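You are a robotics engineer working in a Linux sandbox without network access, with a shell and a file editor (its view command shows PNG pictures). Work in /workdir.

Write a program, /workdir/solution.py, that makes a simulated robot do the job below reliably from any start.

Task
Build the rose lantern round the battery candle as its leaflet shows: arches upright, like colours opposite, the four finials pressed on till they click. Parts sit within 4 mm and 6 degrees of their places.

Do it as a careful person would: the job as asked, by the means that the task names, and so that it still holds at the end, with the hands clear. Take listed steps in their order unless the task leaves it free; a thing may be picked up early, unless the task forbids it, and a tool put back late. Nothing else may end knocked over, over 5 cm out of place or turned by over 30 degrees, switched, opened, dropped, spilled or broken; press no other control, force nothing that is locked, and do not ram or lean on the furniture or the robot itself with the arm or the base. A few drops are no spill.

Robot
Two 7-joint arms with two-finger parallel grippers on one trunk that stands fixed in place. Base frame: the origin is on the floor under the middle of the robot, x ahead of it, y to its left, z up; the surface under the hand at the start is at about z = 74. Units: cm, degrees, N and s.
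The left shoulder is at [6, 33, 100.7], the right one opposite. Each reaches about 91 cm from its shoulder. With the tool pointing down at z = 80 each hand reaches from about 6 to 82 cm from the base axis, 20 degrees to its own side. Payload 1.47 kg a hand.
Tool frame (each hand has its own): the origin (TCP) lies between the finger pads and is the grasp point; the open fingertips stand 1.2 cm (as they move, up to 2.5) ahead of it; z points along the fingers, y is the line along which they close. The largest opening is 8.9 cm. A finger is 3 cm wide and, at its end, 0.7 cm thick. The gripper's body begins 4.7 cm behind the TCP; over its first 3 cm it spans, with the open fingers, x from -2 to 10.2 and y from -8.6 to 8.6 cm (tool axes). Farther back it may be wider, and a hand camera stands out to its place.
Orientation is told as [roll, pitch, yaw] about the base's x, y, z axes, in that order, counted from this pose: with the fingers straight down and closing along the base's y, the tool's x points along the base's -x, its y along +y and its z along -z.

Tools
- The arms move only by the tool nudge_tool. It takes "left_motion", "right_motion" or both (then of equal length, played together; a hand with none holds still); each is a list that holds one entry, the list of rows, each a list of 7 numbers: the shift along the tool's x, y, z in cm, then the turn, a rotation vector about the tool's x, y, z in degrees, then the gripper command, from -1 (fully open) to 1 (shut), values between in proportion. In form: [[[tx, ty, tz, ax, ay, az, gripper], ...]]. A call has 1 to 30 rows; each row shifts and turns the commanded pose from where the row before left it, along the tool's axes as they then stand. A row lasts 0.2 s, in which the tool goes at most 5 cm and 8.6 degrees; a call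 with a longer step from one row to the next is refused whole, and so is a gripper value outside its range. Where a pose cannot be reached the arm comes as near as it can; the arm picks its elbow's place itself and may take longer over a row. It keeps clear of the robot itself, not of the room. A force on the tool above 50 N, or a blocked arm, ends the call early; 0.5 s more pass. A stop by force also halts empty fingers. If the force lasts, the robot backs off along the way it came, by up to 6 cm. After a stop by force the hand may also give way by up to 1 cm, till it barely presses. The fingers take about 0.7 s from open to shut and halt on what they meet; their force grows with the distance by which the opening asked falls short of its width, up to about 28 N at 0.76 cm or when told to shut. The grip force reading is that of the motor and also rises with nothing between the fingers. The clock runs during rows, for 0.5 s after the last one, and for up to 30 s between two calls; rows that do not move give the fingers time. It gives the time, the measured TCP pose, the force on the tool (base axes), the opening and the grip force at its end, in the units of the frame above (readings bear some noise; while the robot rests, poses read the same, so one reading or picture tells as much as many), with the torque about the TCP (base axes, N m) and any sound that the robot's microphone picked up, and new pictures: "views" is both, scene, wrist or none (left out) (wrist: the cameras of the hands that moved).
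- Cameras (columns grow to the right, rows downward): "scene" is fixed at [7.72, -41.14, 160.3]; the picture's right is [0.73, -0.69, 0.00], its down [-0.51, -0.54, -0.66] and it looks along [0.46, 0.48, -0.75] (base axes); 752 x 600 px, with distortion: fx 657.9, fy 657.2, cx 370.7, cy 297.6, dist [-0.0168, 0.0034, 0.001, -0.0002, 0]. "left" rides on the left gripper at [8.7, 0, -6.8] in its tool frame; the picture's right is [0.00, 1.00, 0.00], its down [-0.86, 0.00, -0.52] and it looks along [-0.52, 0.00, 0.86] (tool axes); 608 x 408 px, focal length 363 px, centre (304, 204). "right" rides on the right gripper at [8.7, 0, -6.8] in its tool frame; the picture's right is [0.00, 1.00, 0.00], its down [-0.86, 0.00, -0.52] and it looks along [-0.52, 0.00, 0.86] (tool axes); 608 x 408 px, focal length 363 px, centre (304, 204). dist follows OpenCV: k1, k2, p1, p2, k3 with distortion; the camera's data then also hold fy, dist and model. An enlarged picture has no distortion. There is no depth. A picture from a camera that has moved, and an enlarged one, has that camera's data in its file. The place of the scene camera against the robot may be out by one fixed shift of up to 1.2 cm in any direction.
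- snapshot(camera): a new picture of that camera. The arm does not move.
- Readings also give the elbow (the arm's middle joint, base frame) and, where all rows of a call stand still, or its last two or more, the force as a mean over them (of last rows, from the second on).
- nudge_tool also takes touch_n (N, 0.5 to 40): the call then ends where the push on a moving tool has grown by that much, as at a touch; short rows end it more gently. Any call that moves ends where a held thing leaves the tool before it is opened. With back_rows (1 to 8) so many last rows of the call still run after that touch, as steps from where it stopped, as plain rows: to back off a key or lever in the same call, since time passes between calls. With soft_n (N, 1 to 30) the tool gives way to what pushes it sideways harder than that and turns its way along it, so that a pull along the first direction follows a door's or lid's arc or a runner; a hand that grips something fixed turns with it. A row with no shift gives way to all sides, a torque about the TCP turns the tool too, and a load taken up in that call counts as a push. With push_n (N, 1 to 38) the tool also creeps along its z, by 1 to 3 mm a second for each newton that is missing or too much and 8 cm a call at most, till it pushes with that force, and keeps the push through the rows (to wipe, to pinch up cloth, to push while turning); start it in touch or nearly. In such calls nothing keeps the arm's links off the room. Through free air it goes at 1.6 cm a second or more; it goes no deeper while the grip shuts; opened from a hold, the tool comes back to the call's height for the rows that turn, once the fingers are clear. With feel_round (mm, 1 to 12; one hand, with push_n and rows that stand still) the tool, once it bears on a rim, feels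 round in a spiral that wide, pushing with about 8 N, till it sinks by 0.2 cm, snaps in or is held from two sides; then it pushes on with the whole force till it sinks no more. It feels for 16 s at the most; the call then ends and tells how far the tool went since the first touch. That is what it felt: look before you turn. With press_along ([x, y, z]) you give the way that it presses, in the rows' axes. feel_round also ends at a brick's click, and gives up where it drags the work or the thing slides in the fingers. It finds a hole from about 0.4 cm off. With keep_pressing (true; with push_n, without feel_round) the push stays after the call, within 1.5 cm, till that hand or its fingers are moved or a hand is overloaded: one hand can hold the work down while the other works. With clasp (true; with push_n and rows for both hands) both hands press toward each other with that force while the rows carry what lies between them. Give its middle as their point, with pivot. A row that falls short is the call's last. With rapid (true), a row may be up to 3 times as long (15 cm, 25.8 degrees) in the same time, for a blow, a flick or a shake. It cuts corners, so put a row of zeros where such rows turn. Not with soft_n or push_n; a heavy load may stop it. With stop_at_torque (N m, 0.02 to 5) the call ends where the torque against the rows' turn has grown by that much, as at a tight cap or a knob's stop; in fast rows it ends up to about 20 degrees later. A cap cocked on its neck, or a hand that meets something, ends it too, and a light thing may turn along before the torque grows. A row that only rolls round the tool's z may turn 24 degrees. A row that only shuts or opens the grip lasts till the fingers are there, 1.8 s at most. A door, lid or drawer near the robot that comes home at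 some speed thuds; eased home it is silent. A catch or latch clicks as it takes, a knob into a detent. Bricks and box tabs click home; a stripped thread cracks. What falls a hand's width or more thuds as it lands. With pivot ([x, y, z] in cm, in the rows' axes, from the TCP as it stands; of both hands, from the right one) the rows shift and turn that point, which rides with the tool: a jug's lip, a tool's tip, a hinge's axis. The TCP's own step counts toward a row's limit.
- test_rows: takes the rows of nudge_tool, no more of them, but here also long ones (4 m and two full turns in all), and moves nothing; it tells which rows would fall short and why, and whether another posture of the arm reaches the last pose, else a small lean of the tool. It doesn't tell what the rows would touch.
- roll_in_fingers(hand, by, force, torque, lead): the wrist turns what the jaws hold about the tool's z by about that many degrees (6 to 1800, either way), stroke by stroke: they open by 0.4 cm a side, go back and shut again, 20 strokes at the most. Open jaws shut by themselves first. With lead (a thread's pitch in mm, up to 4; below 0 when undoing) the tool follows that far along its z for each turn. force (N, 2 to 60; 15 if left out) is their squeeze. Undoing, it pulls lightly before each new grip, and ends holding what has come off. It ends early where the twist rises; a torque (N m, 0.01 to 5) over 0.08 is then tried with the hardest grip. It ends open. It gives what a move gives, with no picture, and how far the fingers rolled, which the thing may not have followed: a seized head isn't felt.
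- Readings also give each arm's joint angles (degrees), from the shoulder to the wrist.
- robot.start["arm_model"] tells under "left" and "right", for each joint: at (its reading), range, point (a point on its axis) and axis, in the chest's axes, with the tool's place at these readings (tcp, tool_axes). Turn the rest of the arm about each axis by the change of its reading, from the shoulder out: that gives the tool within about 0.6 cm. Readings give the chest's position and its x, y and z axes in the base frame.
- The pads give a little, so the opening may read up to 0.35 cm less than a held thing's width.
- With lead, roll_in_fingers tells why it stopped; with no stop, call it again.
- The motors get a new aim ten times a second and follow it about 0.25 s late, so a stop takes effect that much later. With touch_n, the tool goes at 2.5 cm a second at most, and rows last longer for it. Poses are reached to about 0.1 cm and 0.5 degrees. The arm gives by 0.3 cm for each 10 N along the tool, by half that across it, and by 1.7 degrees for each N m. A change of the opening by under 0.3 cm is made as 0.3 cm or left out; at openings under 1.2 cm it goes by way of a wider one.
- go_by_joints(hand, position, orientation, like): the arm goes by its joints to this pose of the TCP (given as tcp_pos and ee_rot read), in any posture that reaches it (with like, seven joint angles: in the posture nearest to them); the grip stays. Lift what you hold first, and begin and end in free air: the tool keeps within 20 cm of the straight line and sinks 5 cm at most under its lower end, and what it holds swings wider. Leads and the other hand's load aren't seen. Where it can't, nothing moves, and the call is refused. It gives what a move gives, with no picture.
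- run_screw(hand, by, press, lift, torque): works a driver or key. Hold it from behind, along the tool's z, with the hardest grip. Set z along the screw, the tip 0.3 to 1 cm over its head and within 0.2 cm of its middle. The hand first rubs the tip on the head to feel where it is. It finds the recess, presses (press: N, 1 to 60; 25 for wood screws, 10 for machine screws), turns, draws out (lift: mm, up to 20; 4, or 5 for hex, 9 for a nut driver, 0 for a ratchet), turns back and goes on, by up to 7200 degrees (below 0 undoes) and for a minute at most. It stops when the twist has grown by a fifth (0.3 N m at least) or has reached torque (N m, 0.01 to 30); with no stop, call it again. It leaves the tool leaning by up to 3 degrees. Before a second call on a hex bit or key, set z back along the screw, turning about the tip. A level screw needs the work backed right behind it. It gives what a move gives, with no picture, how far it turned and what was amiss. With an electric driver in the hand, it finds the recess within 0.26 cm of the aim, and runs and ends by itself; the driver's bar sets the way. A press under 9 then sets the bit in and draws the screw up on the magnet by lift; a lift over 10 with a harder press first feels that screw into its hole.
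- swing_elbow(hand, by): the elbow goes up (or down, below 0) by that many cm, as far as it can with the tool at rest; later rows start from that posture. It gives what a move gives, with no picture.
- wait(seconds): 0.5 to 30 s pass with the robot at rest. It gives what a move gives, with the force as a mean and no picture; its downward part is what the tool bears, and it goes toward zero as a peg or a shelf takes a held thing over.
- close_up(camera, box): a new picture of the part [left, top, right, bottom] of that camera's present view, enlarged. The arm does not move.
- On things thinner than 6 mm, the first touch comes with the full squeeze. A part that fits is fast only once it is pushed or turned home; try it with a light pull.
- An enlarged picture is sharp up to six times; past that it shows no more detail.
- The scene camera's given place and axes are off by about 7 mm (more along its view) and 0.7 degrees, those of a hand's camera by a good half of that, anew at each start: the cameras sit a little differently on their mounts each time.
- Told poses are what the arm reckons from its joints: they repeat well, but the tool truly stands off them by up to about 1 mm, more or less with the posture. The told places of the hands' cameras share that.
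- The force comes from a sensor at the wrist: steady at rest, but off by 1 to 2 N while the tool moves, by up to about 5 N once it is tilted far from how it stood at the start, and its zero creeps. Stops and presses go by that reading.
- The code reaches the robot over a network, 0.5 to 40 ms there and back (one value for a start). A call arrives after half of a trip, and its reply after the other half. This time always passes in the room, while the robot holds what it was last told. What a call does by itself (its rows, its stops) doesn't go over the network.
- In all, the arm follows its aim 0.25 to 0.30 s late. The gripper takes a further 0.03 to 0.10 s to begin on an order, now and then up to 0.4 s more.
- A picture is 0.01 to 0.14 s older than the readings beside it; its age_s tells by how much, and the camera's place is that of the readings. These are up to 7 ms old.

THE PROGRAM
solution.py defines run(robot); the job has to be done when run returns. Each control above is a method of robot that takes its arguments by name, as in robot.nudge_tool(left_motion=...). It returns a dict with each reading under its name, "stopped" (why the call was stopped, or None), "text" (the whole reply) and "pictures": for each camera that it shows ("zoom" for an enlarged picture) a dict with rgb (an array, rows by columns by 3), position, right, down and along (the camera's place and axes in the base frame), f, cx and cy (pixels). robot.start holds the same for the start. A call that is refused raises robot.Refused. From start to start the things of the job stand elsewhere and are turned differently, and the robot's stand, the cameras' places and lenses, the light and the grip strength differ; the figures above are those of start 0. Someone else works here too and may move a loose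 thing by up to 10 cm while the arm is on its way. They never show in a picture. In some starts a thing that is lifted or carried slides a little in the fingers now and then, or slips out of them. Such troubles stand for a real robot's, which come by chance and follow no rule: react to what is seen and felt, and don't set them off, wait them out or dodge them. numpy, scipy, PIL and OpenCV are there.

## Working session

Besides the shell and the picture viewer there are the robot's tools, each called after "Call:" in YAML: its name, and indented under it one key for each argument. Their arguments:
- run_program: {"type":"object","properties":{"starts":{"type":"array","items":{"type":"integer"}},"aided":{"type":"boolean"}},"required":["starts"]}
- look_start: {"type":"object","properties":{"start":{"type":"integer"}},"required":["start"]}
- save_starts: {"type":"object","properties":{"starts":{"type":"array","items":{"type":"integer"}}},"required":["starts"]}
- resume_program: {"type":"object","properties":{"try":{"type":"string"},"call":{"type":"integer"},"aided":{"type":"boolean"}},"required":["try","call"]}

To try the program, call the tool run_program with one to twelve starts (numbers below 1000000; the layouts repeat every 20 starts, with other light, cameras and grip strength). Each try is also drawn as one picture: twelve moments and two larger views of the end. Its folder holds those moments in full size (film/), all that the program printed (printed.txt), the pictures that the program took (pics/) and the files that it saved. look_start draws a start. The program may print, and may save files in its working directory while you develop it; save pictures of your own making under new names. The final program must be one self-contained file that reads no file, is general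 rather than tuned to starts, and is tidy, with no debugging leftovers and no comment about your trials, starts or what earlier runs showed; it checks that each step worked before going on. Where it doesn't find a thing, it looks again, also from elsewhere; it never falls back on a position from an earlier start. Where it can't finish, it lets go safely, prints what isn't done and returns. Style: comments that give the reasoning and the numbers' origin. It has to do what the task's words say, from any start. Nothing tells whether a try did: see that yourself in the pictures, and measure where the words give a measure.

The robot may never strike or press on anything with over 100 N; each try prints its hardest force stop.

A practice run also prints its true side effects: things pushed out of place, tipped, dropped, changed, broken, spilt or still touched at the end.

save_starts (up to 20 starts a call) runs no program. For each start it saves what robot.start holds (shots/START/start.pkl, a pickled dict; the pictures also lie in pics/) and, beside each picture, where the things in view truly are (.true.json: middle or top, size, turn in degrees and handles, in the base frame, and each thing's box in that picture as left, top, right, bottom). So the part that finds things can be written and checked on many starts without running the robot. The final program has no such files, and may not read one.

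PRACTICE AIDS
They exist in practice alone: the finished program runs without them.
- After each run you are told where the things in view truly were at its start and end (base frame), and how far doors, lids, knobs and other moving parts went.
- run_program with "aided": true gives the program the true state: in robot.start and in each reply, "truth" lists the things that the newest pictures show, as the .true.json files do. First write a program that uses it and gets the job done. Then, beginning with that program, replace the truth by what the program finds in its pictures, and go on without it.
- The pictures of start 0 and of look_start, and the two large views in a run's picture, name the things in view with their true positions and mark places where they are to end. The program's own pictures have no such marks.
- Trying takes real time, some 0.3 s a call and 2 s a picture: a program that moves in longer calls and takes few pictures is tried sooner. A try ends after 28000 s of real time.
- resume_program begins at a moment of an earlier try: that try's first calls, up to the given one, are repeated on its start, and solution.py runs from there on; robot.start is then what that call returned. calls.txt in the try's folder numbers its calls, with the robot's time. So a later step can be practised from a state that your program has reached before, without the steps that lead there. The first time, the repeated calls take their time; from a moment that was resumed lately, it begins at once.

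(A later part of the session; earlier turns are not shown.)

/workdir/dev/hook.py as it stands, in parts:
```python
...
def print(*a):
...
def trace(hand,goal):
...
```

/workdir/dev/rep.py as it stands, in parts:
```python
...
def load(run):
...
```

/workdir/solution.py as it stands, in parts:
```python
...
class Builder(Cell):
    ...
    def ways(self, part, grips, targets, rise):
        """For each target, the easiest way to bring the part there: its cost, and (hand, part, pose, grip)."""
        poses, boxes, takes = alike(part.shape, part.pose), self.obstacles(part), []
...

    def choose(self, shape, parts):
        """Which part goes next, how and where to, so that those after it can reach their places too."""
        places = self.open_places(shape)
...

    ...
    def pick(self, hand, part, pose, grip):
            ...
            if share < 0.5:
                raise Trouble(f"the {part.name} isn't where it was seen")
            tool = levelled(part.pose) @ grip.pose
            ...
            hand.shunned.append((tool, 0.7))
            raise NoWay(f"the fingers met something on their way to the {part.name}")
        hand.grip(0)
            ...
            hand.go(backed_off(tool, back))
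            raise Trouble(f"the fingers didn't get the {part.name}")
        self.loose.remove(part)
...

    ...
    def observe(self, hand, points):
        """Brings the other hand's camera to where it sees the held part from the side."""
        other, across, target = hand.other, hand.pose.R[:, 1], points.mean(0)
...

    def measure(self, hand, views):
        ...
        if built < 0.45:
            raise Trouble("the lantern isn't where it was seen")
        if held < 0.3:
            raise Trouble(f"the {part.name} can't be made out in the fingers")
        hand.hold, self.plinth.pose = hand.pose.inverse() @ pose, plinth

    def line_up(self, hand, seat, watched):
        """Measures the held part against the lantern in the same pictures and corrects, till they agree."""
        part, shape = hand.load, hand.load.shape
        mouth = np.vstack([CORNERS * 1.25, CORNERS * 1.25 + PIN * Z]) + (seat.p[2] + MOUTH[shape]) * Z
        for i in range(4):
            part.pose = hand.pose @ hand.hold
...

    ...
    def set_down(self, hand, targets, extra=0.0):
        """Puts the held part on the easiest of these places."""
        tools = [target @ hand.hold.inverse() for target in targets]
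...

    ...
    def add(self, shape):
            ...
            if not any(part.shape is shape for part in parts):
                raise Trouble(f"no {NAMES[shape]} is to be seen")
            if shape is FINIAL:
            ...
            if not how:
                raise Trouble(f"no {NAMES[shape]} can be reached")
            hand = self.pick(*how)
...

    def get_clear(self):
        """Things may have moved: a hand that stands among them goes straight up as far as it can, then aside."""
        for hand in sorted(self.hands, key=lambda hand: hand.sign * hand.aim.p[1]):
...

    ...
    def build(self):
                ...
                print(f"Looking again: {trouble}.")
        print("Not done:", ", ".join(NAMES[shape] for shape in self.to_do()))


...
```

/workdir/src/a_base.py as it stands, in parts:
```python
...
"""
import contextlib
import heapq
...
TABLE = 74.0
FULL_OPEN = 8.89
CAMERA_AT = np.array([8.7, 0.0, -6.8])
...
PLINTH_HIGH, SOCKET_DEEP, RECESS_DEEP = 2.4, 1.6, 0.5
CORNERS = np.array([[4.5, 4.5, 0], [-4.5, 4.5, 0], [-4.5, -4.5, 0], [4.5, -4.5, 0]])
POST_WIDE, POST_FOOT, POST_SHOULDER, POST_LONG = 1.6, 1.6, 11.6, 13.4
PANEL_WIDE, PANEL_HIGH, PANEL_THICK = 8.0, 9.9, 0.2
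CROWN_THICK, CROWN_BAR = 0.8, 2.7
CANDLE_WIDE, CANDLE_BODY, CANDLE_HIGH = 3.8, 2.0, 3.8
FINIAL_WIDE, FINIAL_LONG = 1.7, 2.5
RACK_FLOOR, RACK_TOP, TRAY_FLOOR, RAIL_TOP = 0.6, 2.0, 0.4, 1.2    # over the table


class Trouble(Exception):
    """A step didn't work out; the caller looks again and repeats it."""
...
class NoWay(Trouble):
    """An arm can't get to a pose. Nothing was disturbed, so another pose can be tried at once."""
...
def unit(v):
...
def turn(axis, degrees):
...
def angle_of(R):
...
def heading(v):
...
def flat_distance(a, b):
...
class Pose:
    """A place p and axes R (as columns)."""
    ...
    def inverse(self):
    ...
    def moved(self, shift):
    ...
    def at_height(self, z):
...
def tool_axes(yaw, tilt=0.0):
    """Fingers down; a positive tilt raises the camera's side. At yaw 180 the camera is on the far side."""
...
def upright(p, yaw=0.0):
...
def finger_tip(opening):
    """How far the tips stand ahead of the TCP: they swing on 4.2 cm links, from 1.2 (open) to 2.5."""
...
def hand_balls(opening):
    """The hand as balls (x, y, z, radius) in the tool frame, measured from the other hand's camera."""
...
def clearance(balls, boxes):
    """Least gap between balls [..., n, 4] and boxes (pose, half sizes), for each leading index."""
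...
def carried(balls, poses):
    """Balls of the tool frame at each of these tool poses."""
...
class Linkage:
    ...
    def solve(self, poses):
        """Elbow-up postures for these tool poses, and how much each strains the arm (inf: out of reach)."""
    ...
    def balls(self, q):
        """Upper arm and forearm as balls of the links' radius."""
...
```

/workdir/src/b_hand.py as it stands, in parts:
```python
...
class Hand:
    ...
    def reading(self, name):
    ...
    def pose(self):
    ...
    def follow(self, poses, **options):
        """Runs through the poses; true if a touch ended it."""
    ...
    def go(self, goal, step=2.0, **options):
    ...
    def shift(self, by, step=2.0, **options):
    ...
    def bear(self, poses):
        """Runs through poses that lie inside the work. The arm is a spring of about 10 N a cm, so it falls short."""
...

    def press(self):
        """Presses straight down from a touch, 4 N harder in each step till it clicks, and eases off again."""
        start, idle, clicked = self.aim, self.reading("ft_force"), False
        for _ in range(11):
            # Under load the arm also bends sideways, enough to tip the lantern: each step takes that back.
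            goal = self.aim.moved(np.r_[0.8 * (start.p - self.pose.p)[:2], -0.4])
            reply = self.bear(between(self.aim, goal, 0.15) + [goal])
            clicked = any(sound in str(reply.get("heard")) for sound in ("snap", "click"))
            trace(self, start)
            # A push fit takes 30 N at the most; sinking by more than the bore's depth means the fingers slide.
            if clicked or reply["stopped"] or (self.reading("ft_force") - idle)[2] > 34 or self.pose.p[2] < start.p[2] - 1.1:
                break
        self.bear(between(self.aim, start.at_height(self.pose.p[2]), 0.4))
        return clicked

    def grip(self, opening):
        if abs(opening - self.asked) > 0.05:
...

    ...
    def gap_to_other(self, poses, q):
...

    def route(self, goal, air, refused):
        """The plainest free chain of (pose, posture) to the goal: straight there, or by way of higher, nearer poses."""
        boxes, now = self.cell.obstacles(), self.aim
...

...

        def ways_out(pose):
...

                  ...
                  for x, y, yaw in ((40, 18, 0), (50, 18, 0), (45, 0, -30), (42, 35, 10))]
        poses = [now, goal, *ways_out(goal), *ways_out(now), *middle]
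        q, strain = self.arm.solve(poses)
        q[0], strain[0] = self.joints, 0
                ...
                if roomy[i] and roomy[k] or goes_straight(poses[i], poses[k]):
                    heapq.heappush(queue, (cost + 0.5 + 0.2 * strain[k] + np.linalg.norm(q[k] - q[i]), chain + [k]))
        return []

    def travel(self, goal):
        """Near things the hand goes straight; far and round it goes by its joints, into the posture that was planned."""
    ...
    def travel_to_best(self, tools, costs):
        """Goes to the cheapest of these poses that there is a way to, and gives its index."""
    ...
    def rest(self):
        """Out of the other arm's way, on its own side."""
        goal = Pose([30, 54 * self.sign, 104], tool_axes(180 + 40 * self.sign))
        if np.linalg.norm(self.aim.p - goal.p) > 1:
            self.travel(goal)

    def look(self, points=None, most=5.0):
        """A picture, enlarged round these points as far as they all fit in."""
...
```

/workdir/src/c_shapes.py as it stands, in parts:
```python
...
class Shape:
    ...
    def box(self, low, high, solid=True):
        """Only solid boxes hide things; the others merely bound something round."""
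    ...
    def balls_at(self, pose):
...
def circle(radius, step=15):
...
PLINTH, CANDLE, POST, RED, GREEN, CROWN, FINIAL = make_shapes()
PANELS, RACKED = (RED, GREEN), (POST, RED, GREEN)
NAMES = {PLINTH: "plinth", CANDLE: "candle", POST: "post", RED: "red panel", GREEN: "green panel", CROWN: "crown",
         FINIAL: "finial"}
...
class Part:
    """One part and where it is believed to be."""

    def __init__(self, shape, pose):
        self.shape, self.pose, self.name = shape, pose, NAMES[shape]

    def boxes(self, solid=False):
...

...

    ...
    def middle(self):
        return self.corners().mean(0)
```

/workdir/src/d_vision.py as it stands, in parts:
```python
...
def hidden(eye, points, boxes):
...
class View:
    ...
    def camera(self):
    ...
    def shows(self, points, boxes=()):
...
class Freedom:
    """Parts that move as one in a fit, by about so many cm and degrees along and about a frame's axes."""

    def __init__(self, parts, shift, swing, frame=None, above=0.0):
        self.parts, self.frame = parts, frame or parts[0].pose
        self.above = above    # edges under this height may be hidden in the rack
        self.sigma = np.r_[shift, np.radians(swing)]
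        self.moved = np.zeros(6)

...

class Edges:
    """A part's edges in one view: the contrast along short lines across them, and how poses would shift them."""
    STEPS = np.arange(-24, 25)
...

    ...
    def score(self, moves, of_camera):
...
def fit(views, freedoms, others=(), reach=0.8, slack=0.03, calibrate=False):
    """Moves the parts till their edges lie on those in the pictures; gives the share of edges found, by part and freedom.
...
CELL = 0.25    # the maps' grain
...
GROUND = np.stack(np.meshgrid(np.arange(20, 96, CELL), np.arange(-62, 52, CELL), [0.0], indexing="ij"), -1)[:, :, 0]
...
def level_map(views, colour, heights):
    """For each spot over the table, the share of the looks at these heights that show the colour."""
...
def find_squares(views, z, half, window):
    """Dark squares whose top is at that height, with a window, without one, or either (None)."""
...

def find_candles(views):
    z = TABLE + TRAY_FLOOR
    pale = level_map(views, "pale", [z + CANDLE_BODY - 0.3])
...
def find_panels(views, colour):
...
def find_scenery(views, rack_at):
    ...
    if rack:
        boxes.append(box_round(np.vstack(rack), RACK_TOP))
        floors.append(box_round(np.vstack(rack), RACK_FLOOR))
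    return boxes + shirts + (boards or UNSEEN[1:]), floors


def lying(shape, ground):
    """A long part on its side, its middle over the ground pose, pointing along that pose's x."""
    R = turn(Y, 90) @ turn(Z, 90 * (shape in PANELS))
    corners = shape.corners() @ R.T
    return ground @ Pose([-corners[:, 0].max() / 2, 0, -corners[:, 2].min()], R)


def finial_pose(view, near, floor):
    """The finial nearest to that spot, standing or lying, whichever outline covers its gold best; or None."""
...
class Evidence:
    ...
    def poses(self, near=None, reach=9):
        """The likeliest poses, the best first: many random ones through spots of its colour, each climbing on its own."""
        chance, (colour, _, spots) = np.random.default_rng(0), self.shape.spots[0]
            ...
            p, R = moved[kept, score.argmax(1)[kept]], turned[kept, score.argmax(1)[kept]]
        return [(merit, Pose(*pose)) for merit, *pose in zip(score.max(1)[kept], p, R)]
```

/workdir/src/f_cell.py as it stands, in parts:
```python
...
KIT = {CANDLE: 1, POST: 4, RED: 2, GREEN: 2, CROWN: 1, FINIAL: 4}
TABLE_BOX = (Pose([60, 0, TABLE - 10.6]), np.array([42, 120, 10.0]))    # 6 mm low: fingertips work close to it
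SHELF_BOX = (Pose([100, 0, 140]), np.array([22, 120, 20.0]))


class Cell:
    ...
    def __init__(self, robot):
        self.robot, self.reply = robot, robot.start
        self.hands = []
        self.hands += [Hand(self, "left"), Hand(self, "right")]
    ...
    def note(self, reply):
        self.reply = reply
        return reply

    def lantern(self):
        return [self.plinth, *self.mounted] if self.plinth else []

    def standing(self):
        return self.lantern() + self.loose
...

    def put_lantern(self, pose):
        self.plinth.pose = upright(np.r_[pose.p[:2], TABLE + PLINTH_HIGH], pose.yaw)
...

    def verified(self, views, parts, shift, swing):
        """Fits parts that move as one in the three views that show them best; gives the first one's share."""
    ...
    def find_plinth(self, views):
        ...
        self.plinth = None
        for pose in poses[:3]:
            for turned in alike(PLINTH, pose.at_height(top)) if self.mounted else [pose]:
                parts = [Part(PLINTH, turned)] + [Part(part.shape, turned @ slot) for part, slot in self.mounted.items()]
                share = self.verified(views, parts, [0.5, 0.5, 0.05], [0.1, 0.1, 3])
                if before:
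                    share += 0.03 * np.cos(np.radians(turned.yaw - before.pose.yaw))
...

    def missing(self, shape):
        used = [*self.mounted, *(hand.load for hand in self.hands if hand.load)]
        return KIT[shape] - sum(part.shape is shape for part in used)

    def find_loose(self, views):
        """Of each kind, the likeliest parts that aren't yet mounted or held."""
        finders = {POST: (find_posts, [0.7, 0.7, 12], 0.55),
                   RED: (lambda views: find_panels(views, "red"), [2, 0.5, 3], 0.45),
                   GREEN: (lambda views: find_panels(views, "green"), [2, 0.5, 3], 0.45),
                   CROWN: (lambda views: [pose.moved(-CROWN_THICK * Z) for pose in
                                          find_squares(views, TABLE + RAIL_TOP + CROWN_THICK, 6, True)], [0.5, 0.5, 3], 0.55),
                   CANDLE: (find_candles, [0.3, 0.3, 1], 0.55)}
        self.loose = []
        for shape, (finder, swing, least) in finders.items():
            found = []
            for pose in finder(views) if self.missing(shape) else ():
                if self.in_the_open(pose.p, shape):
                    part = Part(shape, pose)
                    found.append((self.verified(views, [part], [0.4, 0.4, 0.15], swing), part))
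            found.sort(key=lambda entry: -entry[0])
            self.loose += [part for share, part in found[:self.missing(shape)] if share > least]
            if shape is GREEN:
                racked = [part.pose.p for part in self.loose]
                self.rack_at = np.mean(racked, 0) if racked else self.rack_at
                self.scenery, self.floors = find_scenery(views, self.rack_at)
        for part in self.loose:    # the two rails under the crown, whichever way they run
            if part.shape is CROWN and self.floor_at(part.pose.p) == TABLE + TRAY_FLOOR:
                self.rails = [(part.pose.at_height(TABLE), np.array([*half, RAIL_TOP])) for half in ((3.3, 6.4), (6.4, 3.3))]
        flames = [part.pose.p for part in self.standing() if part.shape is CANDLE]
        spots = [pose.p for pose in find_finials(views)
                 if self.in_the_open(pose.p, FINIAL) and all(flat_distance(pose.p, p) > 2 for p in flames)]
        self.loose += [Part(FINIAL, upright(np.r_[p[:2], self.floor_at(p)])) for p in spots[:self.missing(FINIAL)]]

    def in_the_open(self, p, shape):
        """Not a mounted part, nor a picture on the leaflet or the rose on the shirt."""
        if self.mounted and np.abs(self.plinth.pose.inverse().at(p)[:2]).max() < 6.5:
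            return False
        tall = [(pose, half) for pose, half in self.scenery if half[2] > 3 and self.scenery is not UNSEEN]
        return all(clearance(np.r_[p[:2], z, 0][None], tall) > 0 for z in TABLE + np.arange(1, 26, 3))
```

```bash
cd /workdir && cat dev/off.py dev/plan.py dev/st.py dev/lg.py; cat src/t_survey.py; cp -r src src_v27
```

```text
import sys; sys.path.insert(0,'/workdir/dev')
from data import *
exec(''.join(open('/workdir/src/'+f).read() for f in ('a_base.py','c_shapes.py','d_vision.py')))
class FH:
    def __init__(s,side): s.side=side; s.mount=np.zeros(6); s.balance=np.ones(3); s.opening=8.89; s.pose=None
def mkview(p,h,opening=8.89):
    u,_,v=np.linalg.svd(np.stack([p['right'],p['down'],p['along']],1)); ua,_,va=np.linalg.svd(CAMERA_AXES)
    h.pose=Pose(p['position'],u@v)@Pose(CAMERA_AT,ua@va).inverse(); h.opening=opening
    return View(p,h,[h])
def sviews(k):
    S=survey(k); out=[]
    g=np.stack(np.meshgrid(np.arange(32,45.),np.arange(-30,30.),[74.]),-1).reshape(-1,3)
    for s in S:
        h=FH(s); vs=[mkview(p,h) for p in S[s]]
        h.balance=np.array([135,150,150])/np.median(np.vstack([sample(v.rgb,v.pixels(g[v.shows(g)])[None])[0] for v in vs if v.shows(g).any()]),0)
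        out+=vs
    return out
def draw(view,parts,others=(),scale=1):
    im=np.clip(view.rgb*1.25,0,255).astype(np.uint8); im=cv2.resize(im,None,fx=scale,fy=scale,interpolation=cv2.INTER_CUBIC)
    boxes=[b for p in {*parts,*others} for b in p.boxes(True)]
    for p in parts:
        e=Edges(view,p,Freedom([p],[1]*3,[1]*3),boxes,.1)
        if not e.count: continue
        off,m=e.nearest(); ok=(np.abs(off)<.6+.035*e.scale)&(m>.3)
        for uv,o in zip(e.at,ok): cv2.circle(im,tuple(np.rint(((uv+.5)*scale-.5)*16).astype(int)),16,(0,255,0) if o else (255,0,255),-1,cv2.LINE_AA,4)
    return im
def sheet(ims,cols,out='/workdir/tmp/a.png'):
    ims=list(ims)+[ims[0]*0]*(-len(ims)%cols)
    Image.fromarray(np.vstack([np.hstack(ims[i:i+cols]) for i in range(0,len(ims),cols)])).save(out)
"""plan.py K...: runs the job's planning on layouts with ideal perception and motion"""
import sys,pickle,time,glob
sys.path.insert(0,'/workdir/dev')
from data import *
import off
exec(''.join(open(f).read() for f in sorted(glob.glob('/workdir/src/[a-g]_*.py'))))
np.set_printoptions(suppress=True,linewidth=200)
V=0
class Rob:
    class Refused(Exception): pass
    def __init__(s,k):
        s.start=pickle.load(open('/workdir/shots/%d/start.pkl'%k,'rb')); s.state={a:b for a,b in s.start.items() if a!='pictures'}; s.state['stopped']=None; s.n=0
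    def put(s,side,pose,q):
        s.state[side+'_tcp_pos']=pose.p; s.state[side+'_ee_rot']=Rotation.from_matrix(pose.R@DOWN).as_euler('xyz',degrees=True); s.state[side+'_joint angles']=np.degrees(q); return s.state
    def go_by_joints(s,hand,position,like,orientation):
        s.n+=1; return s.put(hand,Pose(position,Rotation.from_euler('xyz',orientation,degrees=True).as_matrix()@DOWN),np.radians(like))
LOG=[]
def follow(h,poses,**o):
    q,st=h.arm.solve(poses)
    if not np.isfinite(st).all() and h.cell.scenery is not UNSEEN: LOG.append('UNREACH %s %s'%(h.side,poses[-1].p.round()))
    h.robot.n+=1; h.cell.note(h.robot.put(h.side,poses[-1],q[-1])); h.aim=poses[-1]; return False
def grip(h,w):
    h.asked=w; h.robot.state[h.side+'_gripper_width']=w if w else h.cell.want; h.cell.note(h.robot.state)
Hand.follow=follow; Hand.grip=grip; Hand.look=lambda h,*a:type('V',(),dict(slack=np.zeros(6),camera=h.pose@Pose(CAMERA_AT,CAMERA_AXES),hand=h))()
class One(dict):
    def __missing__(s,k): return 1.0
fit=lambda *a,**k:One()
trace=lambda *a:None
_pr=print
print=lambda *a: LOG.append(' '.join(map(str,a))) if not str(a[0]).startswith('   ') else None
_pick=Builder.pick
def pick(s,hand,part,pose,g,**k):
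    s.want=g.width; t=pose@g.pose; LOG.append('%s:%s%d'%(part.name[:4],hand.side[0],round(np.degrees(np.arcsin(t.R[2,0]))))); LOG[-1]+='S'*len(k); return _pick(s,hand,part,pose,g,**k)
Builder.pick=pick
def lower(s,h,goal,m): h.go(goal); LOG[-1]+='(%.1f)'%h.arm.solve([goal])[1][0]; return 0
Builder.lower=lower; Hand.press=lambda *a:True; TOPTEST=lambda:0
_pc=Builder.push_clear
def pc(s,p): LOG.append('PUSH'); _pc(s,p)
Builder.push_clear=pc
_obs=Builder.observe
def obs(s,h,p):
    r=_obs(s,h,p)
    if not r: LOG.append('NOWATCH')
    return r
Builder.observe=obs
_tr=Hand.travel
def tr(h,g):
    try: _tr(h,g)
    except NoWay: LOG.append('noway[%s %s>%s y%d]'%(h.side[0],h.aim.p.round().astype(int),g.p.round().astype(int),g.yaw)); raise
Hand.travel=tr
def setup(k,seed=0):
    rng=np.random.default_rng(k+100*seed); job=Builder(Rob(k)); T=truth(k); views=off.sviews(k); off.keep_to_table(views)
    by={'grooved post':POST,'red window panel':RED,'green window panel':GREEN,'lantern crown':CROWN,'battery candle':CANDLE,'finial':FINIAL}
    loose=[]
    for t in T:
        c=np.array(t['centre'])
        if 'plinth' in t['name']: pl=Part(PLINTH,upright([*c[:2],76.4],t['yaw']))
        elif t['name'] in by:
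            sh=by[t['name']]; z=t['foot_top_z'][0]
            pose=upright([*c[:2],z],t['yaw']) if t['tilt']<45 else lying(sh,upright([*c[:2],74.4 if c[2]>75 else 74],rng.uniform(0,360)))
            loose.append(Part(sh,pose))
    rack=np.mean([p.pose.p for p in loose if p.shape in RACKED],0)
    sc,fl=off.find_scenery(views,rack); cv=lambda L:[(Pose(p.p,p.R),h) for p,h in L]
    bare=off.level_map(views,'teal',[TABLE]); first=[1]
    def look_round(r):
        for h in job.hands:
            if not h.load: h.other.rest(); h.grip(FULL_OPEN); h.travel(Pose([46,29*h.sign,104],tool_axes(180,27)))
    def find_plinth(v): job.plinth=job.plinth or pl
    def find_loose(v):
        if first: job.loose=loose; first.clear()
        job.scenery,job.floors=cv(sc),cv(fl)
    job.look_round,job.find_plinth,job.find_loose=look_round,find_plinth,find_loose
    globals()['level_map']=lambda *a:bare
    globals()['finial_pose']=lambda v,spot,fl:min((p for p in job.loose if p.shape is FINIAL),key=lambda p:flat_distance(p.middle,spot)).pose
    return job,loose
if __name__=='__main__':
    for k in map(int,sys.argv[1:]):
        LOG.clear(); t=time.time(); job,loose=setup(k%20,k//20)
        for sh in KIT:
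            n=sum(p.shape is sh for p in loose)
            if n!=KIT[sh]: LOG.append('(%d %s)'%(n,NAMES[sh])); 
        keep=dict(KIT); KIT.update({sh:sum(p.shape is sh for p in loose) for sh in KIT})
        job.build(); KIT.update(keep); _pr(k,'%ds %d legs'%(time.time()-t,job.robot.n),' '.join(LOG),flush=True)
"""loads a saved state of a run into the planning harness"""
import sys; sys.path.insert(0,'/workdir/dev')
import plan; from plan import *
import zlib,base64
P=plan._pr
def state(run,call):
    rec=pickle.load(open('/workdir/runs/%s/rec.pkl'%run,'rb')); st=pickle.loads(zlib.decompress(base64.b64decode(rec['states'][call])))
    r=Rob(0); r.start['arm_model']=st['arm_model']; r.start.update(st.get('chest',{})); s=Builder(r); by={v:k for k,v in NAMES.items()}
    for h,d in zip(s.hands,st['hands']): h.aim=Pose(*d['aim']); h.calibrated=True; h.follow([h.aim]); h.grip(d['asked'])
    s.scenery=[(Pose(*p),h) for p,h in st['scenery']]; s.floors=[(Pose(*p),h) for p,h in st['floors']]; s.rails=[(Pose(*p),h) for p,h in st['rails']]; s.bare=st['bare']/np.float32(255)
    s.plinth=Part(PLINTH,Pose(*st['plinth'])); s.rack_at=st['rack_at']; s.loose=[Part(by[n],Pose(*p)) for n,p in st['loose']]
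    s.mounted={Part(by[n],Pose(*p)):Pose(*t) for n,p,t in st['mounted']}
    return s
def why(hand,tools,balls,rise,boxes):
    poses = tools + [backed_off(tool, 4.5) for tool in tools] + [tool.moved(rise * Z) for tool in tools]
    q, strain = hand.arm.solve(poses)
    g=np.array([clearance(carried(balls, poses), [b]) for b in boxes]); ga=clearance(hand.arm.balls(q), boxes) - 1
    n=len(tools)
    return ' | '.join('%4.1f J4 %3d gap %5.2f b%d arm %4.1f'%x for x in zip(strain.reshape(3,n).max(0), np.degrees(q[:,3]).reshape(3,n).min(0), g.min(0).reshape(3,n).min(0), g.reshape(len(boxes),3,n).min(1).argmin(0), ga.reshape(3,n).min(0)))
"""lg.py RUN [from [to]]: compact log"""
import sys,glob,re
f=glob.glob('/workdir/runs/%s/log.txt'%sys.argv[1])[0]; a=int(sys.argv[2]) if len(sys.argv)>2 else 0; b=int(sys.argv[3]) if len(sys.argv)>3 else 1e9; n=0
for l in open(f):
    m=re.search(r'\[(\d+)\]',l[:12]); n=int(m[1]) if m else n
    if a<=n<=b and 'TOUCH' not in l:
        l=re.sub(r' +',' ',l.strip()).replace('[ ','[').replace(' ]',']').replace('-0. ','0 ').replace('-0.]','0]').replace('0. ','0 ').replace('0.]','0]')
        l=re.sub(r'(?<![\d])0\.(\d)',r'.\1',l); print(l[:230])


class View:
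    def __init__(s,pic,hand): pass
class Cell:
    def __init__(s,robot):
        s.robot=robot; s.reply=robot.start; s.hands=[]; s.hands+= [Hand(s,'left'),Hand(s,'right')]
    def note(s,r): s.reply=r; return r
    def obstacles(s,but=None):
        return [(Pose([45,0,70]),np.array([30,100,20.])),(Pose([90,0,70]),np.array([15,100,32.]))]
def run(robot):
    c=Cell(robot)
    for h in c.hands:
        h.go(h.aim.at_height(max(h.aim.p[2],104)),3); h.go(Pose([min(h.aim.p[0],40),h.aim.p[1],106],h.aim.R),3)
    for h in sorted(c.hands,key=lambda h:-abs(h.aim.p[1])): h.untwist()
    for h in c.hands:
        s=h.sign
        for x,y,yaw,tilt in ((46,29,180,27),(58,25,180,40),(51,3,180-25*s,33)):
            h.travel(Pose([x,y*s,104],tool_axes(yaw,tilt))); h.look()
        h.rest()
```

```bash
cd /workdir && python - <<'EOF'
import re
def sub(f,a,b,n=1):
    s=open('src/'+f).read(); assert s.count(a)>=1,(f,a); assert n==0 or s.count(a)==n,(f,a,s.count(a)); open('src/'+f,'w').write(s.replace(a,b))
# ---- shapes
sub('c_shapes.py','PANELS, RACKED = (RED, GREEN), (POST, RED, GREEN)','PANELS, RACKED, ROUND = (RED, GREEN), (POST, RED, GREEN), (CANDLE, FINIAL)')
sub('c_shapes.py','''    """One part and where it is believed to be."""

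    def __init__(self, shape, pose):
        self.shape, self.pose, self.name = shape, pose, NAMES[shape]
''','''    """One part and where it is believed to be. Unless that is sure, it needs a close look before it is touched."""

    def __init__(self, shape, pose, sure=True):
        self.shape, self.pose, self.sure, self.name = shape, pose, sure, NAMES[shape]
''')
sub('c_shapes.py','''        return self.corners().mean(0)
''','''        return self.corners().mean(0)


def lean(pose):
    return np.degrees(np.arccos(np.clip(pose.R[2, 2], -1, 1)))


def stands(pose):
    return lean(pose) < 35


def lying(shape, ground):
    """A long part on its side, its middle over the ground pose, pointing along that pose's x."""
    R = turn(Y, 90) @ turn(Z, 90 * (shape in PANELS))
    corners = shape.corners() @ R.T
    return ground @ Pose([-corners[:, 0].max() / 2, 0, -corners[:, 2].min()], R)


def alike(shape, pose):
    """The poses in which the part looks the same; a round one on its side keeps the underside that its grips assume."""
    return [pose] if shape in ROUND and not stands(pose) else [pose @ upright(0 * Z, a) for a in shape.turns]


def plainest(shape, pose):
    """Of the poses that look the same, the one nearest to standing or to what `lying` gives."""
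    if shape is CROWN:
        return pose if pose.R[2, 2] > 0 else pose @ Pose(CROWN_THICK * Z, turn(X, 180))
    top_side = lying(shape, Pose(0 * Z)).R[2]
    poses = [pose @ upright(0 * Z, a) for a in (range(360) if shape in ROUND else shape.turns)]
    return pose if stands(pose) else max(poses, key=lambda pose: pose.R[2] @ top_side)
''')
sub('d_vision.py','''def lying(shape, ground):
    """A long part on its side, its middle over the ground pose, pointing along that pose's x."""
    R = turn(Y, 90) @ turn(Z, 90 * (shape in PANELS))
    corners = shape.corners() @ R.T
    return ground @ Pose([-corners[:, 0].max() / 2, 0, -corners[:, 2].min()], R)


''','')
sub('d_vision.py','''class Edges:
''','''def any_way(part, play):
    """Freedom for all of a part's corners to move by about so many cm."""
    half = np.ptp(part.shape.corners(), axis=0) / 2
    swing = np.degrees(play / np.maximum(np.roll(half, 1), np.roll(half, 2)))
    return Freedom([part], [play] * 3, swing * [1, 1, 0.01 if part.shape in ROUND else 1], Pose(part.middle, part.pose.R))


class Edges:
''')
sub('d_vision.py','''        boxes.append(box_round(np.vstack(rack), RACK_TOP))
        floors.append(box_round(np.vstack(rack), RACK_FLOOR))
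''','''        boxes.append(box_round(np.vstack(rack), RACK_TOP - TOUCHABLE))
        floors += [box_round(np.vstack(rack), high) for high in (RACK_FLOOR, RACK_TOP)]
''')
sub('a_base.py','''RACK_FLOOR, RACK_TOP, TRAY_FLOOR, RAIL_TOP = 0.6, 2.0, 0.4, 1.2    # over the table
''','''RACK_FLOOR, RACK_TOP, TRAY_FLOOR, RAIL_TOP = 0.6, 2.0, 0.4, 1.2    # over the table

TOUCHABLE = 0.6    # as obstacles, table and rack count so much lower: fingertips have to work right down to them
''')
EOF
cat > src/e_grips.py <<'EOF'


# ---------------------------------------------------------------- grips

class Grip:
    """A way to hold a part: the tool's pose in the part's frame, the width held, and how unwelcome it is."""

    def __init__(self, pose, width, spare, cost):
        self.pose, self.width, self.cost = pose, width, cost
        self.opening = width + 2 * spare
        self.balls = hand_balls(self.opening)
        self.balls[:, 3] += 0.6 * (self.balls[:, 2] < -3.5)    # only the fingers may come really close to things
        # Fingers on a panel's edges would meet the pins, so the panel slides the last of the way down its grooves.
        self.by_edges = width == PANEL_WIDE
        self.short = 4.6 * self.by_edges


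def high_grip(at, tilt, width, cost):
    """The middle of the pads, 0.8 cm ahead of the TCP, on a point. Tilting buys reach and costs view."""
    R = tool_axes(0, tilt)
    return Grip(Pose(at - 0.8 * R[:, 2], R), width, 0.8, cost + (tilt / 32) ** 2)


def low_grip(at, tilt, width, yaw=0, frame=Pose(0 * Z), spare=0.8, cost=None):
    """The pads' lowest edge or corner on a point. A pad is 3.2 cm wide, its corners are rounded by 0.45."""
    R = tool_axes(yaw, tilt)
    corner = np.array([-1.15 if tilt >= 0 else 1.15, 0, finger_tip(width + 2 * spare) - 0.45])
    aside = turn(Z, yaw) @ X * -corner[0] * max(1 - abs(tilt) / 42, 0)    # a pad that lies flat is centred
    return Grip(frame @ Pose(at + 0.45 * Z + aside - R @ corner, R), width, spare, (tilt / 32) ** 2 if cost is None else cost)


def make_grips():
    """Grips for standing parts, for raising lying ones, and for carrying those to where they can be raised."""
    standing = {
        # Above the recess's rim or, next to the tray's wall, above that.
        CANDLE: [low_grip(z * Z, tilt, CANDLE_WIDE, cost=z + (tilt / 32) ** 2) for tilt in (0, 20, 35) for z in (0.7, 1.1)],
        # A deep grip leaves the part more room to slide in; a shallow one keeps the hand off its neighbours.
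        POST: [high_grip((POST_SHOULDER - deep) * Z, tilt, POST_WIDE, 2.5 - deep)
               for tilt in (0, 15, 27, 36) for deep in (2.5, 1.5)],
        # A tilted hand holds a panel toward its camera's side, to stay off the post behind it.
        RED: [high_grip(np.array([-tilt / 45, 0, PANEL_HIGH - deep]), tilt, PANEL_THICK, 2 - deep)
              for tilt in (0, 18, 30, 40) for deep in (2, 0.7)],
        CROWN: [low_grip(np.array([0, s * (6 - CROWN_BAR / 2), 0.05]), tilt, CROWN_BAR)
                for tilt in (0, 15, 30) for s in (-1, 1)],
        FINIAL: [low_grip(0.55 * Z, tilt, FINIAL_WIDE) for tilt in (0, 16, 30, 42)]}

    def on_side(shape, along, up, tilt, yaw=0, spare=0.8, cost=None, across=0):
        """Measured from the ground under the lying part's middle."""
        width = PANEL_WIDE if shape in PANELS else FINIAL_LONG if yaw % 180 else shape.grip
        return low_grip(np.array([along, across, up]), tilt, width, yaw, lying(shape, Pose(0 * Z)).inverse(), spare, cost)

    # The hand leans over the part's top end and swings through a right angle. The flatter it starts, the steeper it ends.
    swings = ((60, 0, 0), (45, 0, 0.5), (30, 0, 2), (-35, 180, 2))
    raising = {CANDLE: [on_side(CANDLE, 0, 0.3, 60, cost=0)],
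               POST: [on_side(POST, along, 0.3, tilt, yaw, cost=cost + abs(along - 3.2) / 3)
                      for tilt, yaw, cost in swings for along in (3.2, 1)],
               RED: [on_side(RED, 3.6, 0, tilt, yaw, 0.44, cost) for tilt, yaw, cost in swings],
               CROWN: [],
               FINIAL: [on_side(FINIAL, 0.25, 0.15, 60, cost=0)]}
    carrying = {CANDLE: [on_side(CANDLE, -0.9, 0.5, tilt, yaw) for tilt in (0, 25, 42) for yaw in (0, 180)],
                POST: [on_side(POST, along, 0.3, tilt, yaw, cost=(tilt / 32) ** 2 + abs(along) / 3)
                       for along in (-0.5, -4.5, 3.5) for tilt in (0, 25, 45) for yaw in (0, 180)],
                RED: [on_side(RED, along, 0, tilt, yaw, 0.44)
                      for along in (0, -3.3, 3.3) for tilt in (30, 45) for yaw in (0, 180)],
                CROWN: [],
                # By its sides or its ends. Near the tray's wall the fingers open less and stand aside.
                FINIAL: [on_side(FINIAL, x, 0.3, tilt, yaw, spare,
                                 (tilt / 32) ** 2 + (yaw % 180) / 45 + abs(aside) - 2 * spare + 1.6, y)
                         for yaw in (0, 90, 180, 270) for spare in (0.8, 0.45)
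                         for tilt, aside in ((0, 0), (0, -0.9), (0, 0.9), (22, 0), (42, 0))
                         for x, y, _ in [aside * turn(Z, yaw)[:, 0]]]}
    return [{**grips, GREEN: grips[RED]} for grips in (standing, raising, carrying)]


STANDING_GRIPS, RAISING_GRIPS, CARRYING_GRIPS = make_grips()


def levelled(pose):
    """A panel leans by 2 degrees in its slot; the pads stand it upright on its foot as they shut."""
    return upright(pose.p, pose.yaw) if lean(pose) < 4 else pose


def backed_off(tool, by):
    return tool @ Pose(-by * Z)


def effort(hand, tools, balls, rise, boxes):
    """What it costs to work at each tool pose, come to it from behind and lift from it (inf: can't be done)."""
    poses = [(tool, backed_off(tool, 4.5), tool.moved(rise * Z)) for tool in tools]
    gap = clearance(carried(balls, [pose for three in poses for pose in three]), boxes).reshape(-1, 3).min(1)
    cost, fitting = np.full(len(tools), np.inf), np.flatnonzero(gap > 0.1)
    if len(fitting):
        q, strain = hand.arm.solve([pose for i in fitting for pose in poses[i]])
        gap = np.minimum(gap[fitting], clearance(hand.arm.balls(q), boxes).reshape(-1, 3).min(1) - 1)
        cost[fitting] = (strain + (q[:, 6] / 2.5) ** 2).reshape(-1, 3).max(1) \
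            + np.where(gap > 0.1, 0.5 / np.maximum(gap, 0.1), np.inf)
    for i in fitting:
        # A wrist far over on the other side gets in the other arm's way.
        cost[i] += (max(-hand.sign * backed_off(tools[i], 20).p[1], 0) / 18) ** 2
        cost[i] += 5 * sum(np.linalg.norm(tools[i].p - bad.p) < within and angle_of(tools[i].R.T @ bad.R) < 12
                           for bad, within in hand.shunned)
    return cost
EOF
cat > tmp/g1.py <<'EOF'
import sys,glob
exec(''.join(open(f).read() for f in sorted(glob.glob('/workdir/src/[a-e]_*.py'))))
np.set_printoptions(suppress=True,precision=2,linewidth=200)
for nm,G in (('stand',STANDING_GRIPS),('raise',RAISING_GRIPS),('carry',CARRYING_GRIPS)):
    for sh in (CANDLE,POST,RED,FINIAL):
        out=[]
        for g in G[sh][:20]:
            b=hand_balls(g.opening); body=b[(np.abs(b[:,1])<3.1)&(b[:,2]<-5)]
            c=clearance(carried(body,[g.pose]),sh.boxes)[0]
            low=0
            if nm!='stand':
                B=carried(g.balls,[lying(sh,Pose(0*Z))@g.pose])[0]; B=B[g.balls[:,2]<-3.5]; low=(B[:,2]-B[:,3]).min()
            out.append('%.1f/%.1f'%(c,low))
        print(nm,NAMES[sh],' '.join(out))
EOF
python tmp/g1.py
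```

```text
stand candle 3.9/0.0 4.3/0.0 4.1/0.0 4.5/0.0 4.3/0.0 4.6/0.0
stand post 1.2/0.0 2.2/0.0 1.4/0.0 2.3/0.0 1.9/0.0 2.6/0.0 2.4/0.0 2.9/0.0
stand red panel 3.5/0.0 4.8/0.0 3.1/0.0 4.4/0.0 2.5/0.0 3.8/0.0 1.7/0.0 3.0/0.0
stand finial 5.3/0.0 5.3/0.0 5.3/0.0 5.1/0.0
raise candle 4.2/1.5
raise post 4.1/1.6 3.1/1.6 4.9/4.6 4.3/4.6 5.6/5.4 5.3/5.4 5.5/1.8 5.0/1.8
raise red panel 4.7/0.7 5.1/3.3 5.5/4.3 5.3/0.4
raise finial 5.4/1.5
carry candle 3.7/5.0 3.7/5.0 3.8/5.0 3.8/5.0 3.8/4.3 3.8/4.3
carry post 5.9/5.7 5.9/5.7 5.6/5.6 5.6/5.6 4.1/4.6 4.1/4.6 5.9/5.7 5.9/5.7 5.6/5.6 5.6/5.6 3.7/4.6 4.9/4.6 5.9/5.7 5.9/5.7 5.8/5.6 5.6/5.6 5.0/4.6 3.6/4.6
carry red panel 5.3/4.3 5.3/4.3 4.3/3.3 4.3/3.3 5.3/4.3 5.4/4.3 3.9/3.3 4.9/3.3 5.4/4.3 5.3/4.3 4.9/3.3 3.9/3.3
carry finial 5.8/5.7 5.8/5.7 5.8/5.7 5.8/5.7 5.4/4.8 5.8/5.7 5.8/5.7 5.8/5.7 5.8/5.7 5.4/4.8 5.8/4.8 5.8/4.8 5.8/4.8 5.8/4.8 5.5/4.1 5.8/5.7 5.8/5.7 5.8/5.7 5.8/5.7 5.6/4.8
```

```bash
cd /workdir && cat > dev/ed.py <<'EOF'
def sub(f,a,b,n=1):
    f='/workdir/'+(f if '/' in f else 'src/'+f); s=open(f).read(); assert s.count(a)>=1,(f,a); assert n==0 or s.count(a)==n,(f,a,s.count(a)); open(f,'w').write(s.replace(a,b))
def between(f,a,b,new):
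    """replaces from the start of a up to (not including) b"""
    f='/workdir/'+(f if '/' in f else 'src/'+f); s=open(f).read(); assert s.count(a)==1,(a,s.count(a)); i=s.index(a); j=s.index(b,i+1) if b else len(s); open(f,'w').write(s[:i]+new+s[j:])
EOF
python - <<'EOF'
import sys; sys.path.insert(0,'/workdir/dev')
from ed import *
# ---- hand
between('b_hand.py','    def press(self):','    def grip(self','''    def press(self):
        """Presses straight down from a touch, 4 N harder in each step till it clicks, and eases off again."""
        start, idle, clicks = self.aim, self.reading("ft_force"), self.cell.clicks
        for _ in range(11):
            # Under load the arm also bends sideways, enough to tip the lantern: each step takes that back.
            goal = self.aim.moved(np.r_[0.8 * (start.p - self.pose.p)[:2], -0.4])
            stopped = self.bear(between(self.aim, goal, 0.15) + [goal])["stopped"]
            trace(self, start)
            # A push fit takes 30 N at the most; sinking by more than the bore's depth means the fingers slide.
            spent = (self.reading("ft_force") - idle)[2] > 34 or self.pose.p[2] < start.p[2] - 1.1
            if self.cell.clicks > clicks or stopped or spent:
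                break
        self.bear(between(self.aim, start.at_height(self.pose.p[2]), 0.4))

''')
sub('b_hand.py','''        poses = [now, goal, *ways_out(goal), *ways_out(now), *middle]
''','''        round_about = [goal.moved(by + 2 * Z) for by in circle(10, 45)] if self.load else []
        poses = [now, goal, *ways_out(goal), *ways_out(now), *middle, *round_about]
''')
sub('b_hand.py','''                    heapq.heappush(queue, (cost + 0.5 + 0.2 * strain[k] + np.linalg.norm(q[k] - q[i]), chain + [k]))
''','''                    more = 0.5 + 0.2 * strain[k] + np.linalg.norm(q[k] - q[i]) + self.risk(poses[i], poses[k])
                    heapq.heappush(queue, (cost + more, chain + [k]))
''')
sub('b_hand.py','''    def route(self, goal, air, refused):
''','''    def risk(self, a, b):
        """How much of a leg carries the part over the lantern's opening, which fingers can't get anything out of."""
        if not self.load or self.load.shape in (CANDLE, CROWN):
            return 0.0
        middle = self.hold.at(self.load.shape.corners().mean(0))
        way = self.cell.plinth.pose.inverse().at(np.linspace(a.at(middle), b.at(middle), 30))
        return 0.12 * flat_distance(way[0], way[-1]) * np.maximum(6.5 - np.abs(way[:, :2]).max(1), 0).mean()

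    def route(self, goal, air, refused):
''')
sub('b_hand.py','''        """Out of the other arm's way, on its own side."""
        goal = Pose([30, 54 * self.sign, 104], tool_axes(180 + 40 * self.sign))
''','''        """Out of the other arm's way, on its own side; with a part, still over the table."""
        x, y = (42, 36) if self.load else (30, 54)
        goal = Pose([x, y * self.sign, 104], tool_axes(180 + 40 * self.sign))
''')
# ---- cell
sub('f_cell.py','''TABLE_BOX = (Pose([60, 0, TABLE - 10.6]), np.array([42, 120, 10.0]))    # 6 mm low: fingertips work close to it
SHELF_BOX = (Pose([100, 0, 140]), np.array([22, 120, 20.0]))
''','''TABLE_BOX = (Pose([60, 0, TABLE - TOUCHABLE - 10]), np.array([42, 120, 10.0]))
SHELF_BOX = (Pose([100, 0, 140]), np.array([22, 120, 20.0]))

SHOULDER = POST_SHOULDER - SOCKET_DEEP    # the crown's seat, over the plinth's top
SIDES = [Pose(R @ (4.5 * Y), R) for R in (turn(Z, a) for a in (0, 90, 180, 270))]
PLACES = {CANDLE: [Pose(-RECESS_DEEP * Z)],
          POST: [Pose(corner - SOCKET_DEEP * Z) for corner in CORNERS],
          RED: SIDES,
          GREEN: SIDES,
          CROWN: [Pose(SHOULDER * Z)],
          FINIAL: [Pose(corner + (SHOULDER + CROWN_THICK) * Z) for corner in CORNERS]}


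def opposite(pairs):
    """Whether, of these (part, place), the panels of one colour and only those face each other."""
    panels = [(part.shape, slot.p) for part, slot in pairs if part.shape in PANELS]
    return all((a is b) == (flat_distance(p, -q) < 1) for (a, p), (b, q) in itertools.combinations(panels, 2))
''')
sub('f_cell.py','''        self.robot, self.reply = robot, robot.start
''','''        self.robot, self.reply, self.clicks = robot, robot.start, 0
''')
sub('f_cell.py','''        self.reply = reply
        return reply
''','''        self.reply = reply
        self.clicks += any(sound in str(reply.get("heard")) for sound in ("snap", "click"))
        return reply
''')
between('f_cell.py','    def standing(self):','    def put_lantern','''    def parts(self, but=None):
        return [part for part in self.lantern() + self.loose if part is not but]

    def obstacles(self, but=None):
        """The rails' boxes cover both ways that they may run; for a part within them, touch has to tell."""
        among = but and clearance(np.r_[but.middle[:2], TABLE, 0][None], self.rails) < 0
        return [TABLE_BOX, SHELF_BOX, *self.scenery, *self.rails * (not among),
                *(box for part in self.parts(but) for box in part.boxes())]

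    def floor_at(self, p, near=TABLE):
        """Of the level tops under and over a spot, the one nearest to that height."""
        boxes = self.floors + self.rails + [box for part in self.lantern() for box in part.boxes() if box[1].min() > 0.35]
        tops = [pose.p[2] + half[2] for pose, half in boxes if (np.abs(pose.inverse().at(p)) < half)[:2].all()]
        return min(tops, key=lambda z: abs(z - near), default=TABLE)

    def open_places(self, shape):
        taken = [slot for part, slot in self.mounted.items() if PLACES[part.shape] is PLACES[shape]]
        return [slot for slot in PLACES[shape] if all(flat_distance(slot.p, other.p) > 1 for other in taken)]

    def seats(self, part):
        """Every pose in the plinth's frame that the part may take."""
        return [seat for slot in self.open_places(part.shape) for seat in alike(part.shape, slot)
                if opposite([(part, slot), *self.mounted.items()])]

    def seat_of(self, part):
        """The seat that the part is in, or None. A finial may still sit high on its pin."""
        for seat in self.seats(part):
            off = (self.plinth.pose @ seat).inverse() @ part.pose
            if flat_distance(off.p, 0) < 0.6 and abs(off.p[2]) < (0.9 if part.shape is FINIAL else 0.35) \\
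                    and (lean(off) if part.shape in ROUND else angle_of(off.R)) < 6:
                return seat
        return None

    def level_pose(self, part):
        """The exact standing or lying pose on a known floor that the part's pose amounts to; None if it is propped up."""
        pose, middle, low = part.pose, part.middle, part.corners()[:, 2].min()
        floor = self.floor_at(middle, low)
        if stands(pose):    # by its top, which is what gets gripped
            level = upright(np.r_[(2 * middle - pose.p)[:2], floor], pose.yaw)
        else:
            level = lying(part.shape, upright(np.r_[middle[:2], floor], heading(pose.R[:, 2])))
        return level if angle_of(pose.R.T @ level.R) < 5 and abs((level.p - pose.p)[2]) < 0.5 else None

    def resting(self, part):
        """The freedom of a part at rest. On a floor it can only slide and turn; a panel leans by 2 degrees in its slot."""
        level = self.level_pose(part)
        if not level:
            return any_way(part, 0.12)
        part.pose = level
        if not stands(level):
            return Freedom([part], [0.3, 0.3, 0.03], [0.1, 0.4, 5], upright(part.middle, heading(level.R[:, 2])))
        swing = [2 if part.shape in PANELS else 0.3, 0.3, 0.01 if part.shape in ROUND else 5]
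        return Freedom([part], [0.3, 0.3, 0.03], swing, Pose(2 * part.middle - level.p, level.R))

''')
between('f_cell.py','    def verified(self','    def find_plinth','''    def verified(self, views, freedom, reach=1.2):
        """Fits parts that move as one in the three views that show them best; gives the share of their edges found."""
        first, corners = freedom.parts[0], freedom.parts[0].corners()
        best = sorted(views, key=lambda v: flat_distance(v.camera.p, corners.mean(0)) / 60 - v.shows(corners).mean())[:3]
        for view in best:
            view.slack[:] = 0
        return fit(best, [freedom], self.parts(first), reach=reach, slack=0.08)[freedom]

''')
sub('f_cell.py','''        for pose in poses[:3]:
''','''        for pose in poses[:3] + ([before.pose] if before else []):
''')
sub('f_cell.py','''                share = self.verified(views, parts, [0.5, 0.5, 0.05], [0.1, 0.1, 3])
''','''                share = self.verified(views, Freedom(parts, [0.5, 0.5, 0.05], [0.1, 0.1, 3]))
''')
between('f_cell.py','    def missing(self','    def in_the_open','''    def missing(self, shape):
        return KIT[shape] - sum(part.shape is shape for part in self.parts())

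    def find_loose(self, views):
        """Of each kind, the likeliest parts that aren't yet mounted and stand as they do in the rack or the tray."""
        finders = {POST: (find_posts, [0.7, 0.7, 12], 0.55),
                   RED: (lambda views: find_panels(views, "red"), [2, 0.5, 3], 0.45),
                   GREEN: (lambda views: find_panels(views, "green"), [2, 0.5, 3], 0.45),
                   CROWN: (find_crowns, [0.5, 0.5, 3], 0.55),
                   CANDLE: (find_candles, [0.3, 0.3, 1], 0.55)}
        before, self.loose, shares = [part for part in self.loose if part.sure], [], {}
        for shape, (finder, swing, least) in finders.items():
            poses = finder(views) + [part.pose for part in before if part.shape is shape] if self.missing(shape) else []
            found = [Part(shape, pose) for pose in poses if self.in_the_open(pose.p) and lean(pose) < 4]
            shares.update({part: self.verified(views, Freedom([part], [0.4, 0.4, 0.15], swing)) for part in found})
            for part in sorted(found, key=lambda part: -shares[part]):
                if shares[part] > least and self.missing(shape) and all(
                        flat_distance(part.middle, other.middle) > 1.5 for other in self.loose):
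                    self.loose.append(part)
            if shape is GREEN:
                racked = [part.pose.p for part in self.loose]
                self.rack_at = np.median(racked, 0) if len(racked) > 2 or self.rack_at is None and racked else self.rack_at
                self.scenery, self.floors = find_scenery(views, self.rack_at)
        for part in self.loose:
            if part.shape is CROWN and self.floor_at(part.pose.p) > TABLE and abs(part.pose.p[2] - TABLE - RAIL_TOP) < 0.4:
                self.rails = [(part.pose.at_height(TABLE), np.array([*half, RAIL_TOP])) for half in ((3.3, 6.4), (6.4, 3.3))]
            known = any(other.shape is part.shape and flat_distance(other.middle, part.middle) < 1 for other in before)
            part.sure = bool(self.level_pose(part)) and (known or not before or shares[part] > 0.75)
        flames = [part.pose.p for part in self.parts() if part.shape is CANDLE]
        spots = [pose.p for pose in find_finials(views)
                 if self.in_the_open(pose.p) and all(flat_distance(pose.p, p) > 2 for p in flames)]
        self.loose += [Part(FINIAL, upright(np.r_[p[:2], self.floor_at(p)]), False) for p in spots[:self.missing(FINIAL)]]

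    def find_stray(self, views, shape, near=None, guesses=()):
        """The likeliest part of that kind that no known one accounts for, however it lies; or None."""
        evidence = Evidence(views, shape, self.parts(), self.scenery)
        seats = [self.plinth.pose @ slot for slot in self.open_places(shape)]
        best = (0.7, None)    # its share of edges found and its colours' merit, together
        for pose in evidence.likeliest([*guesses, *seats, *evidence.poses(near)]):
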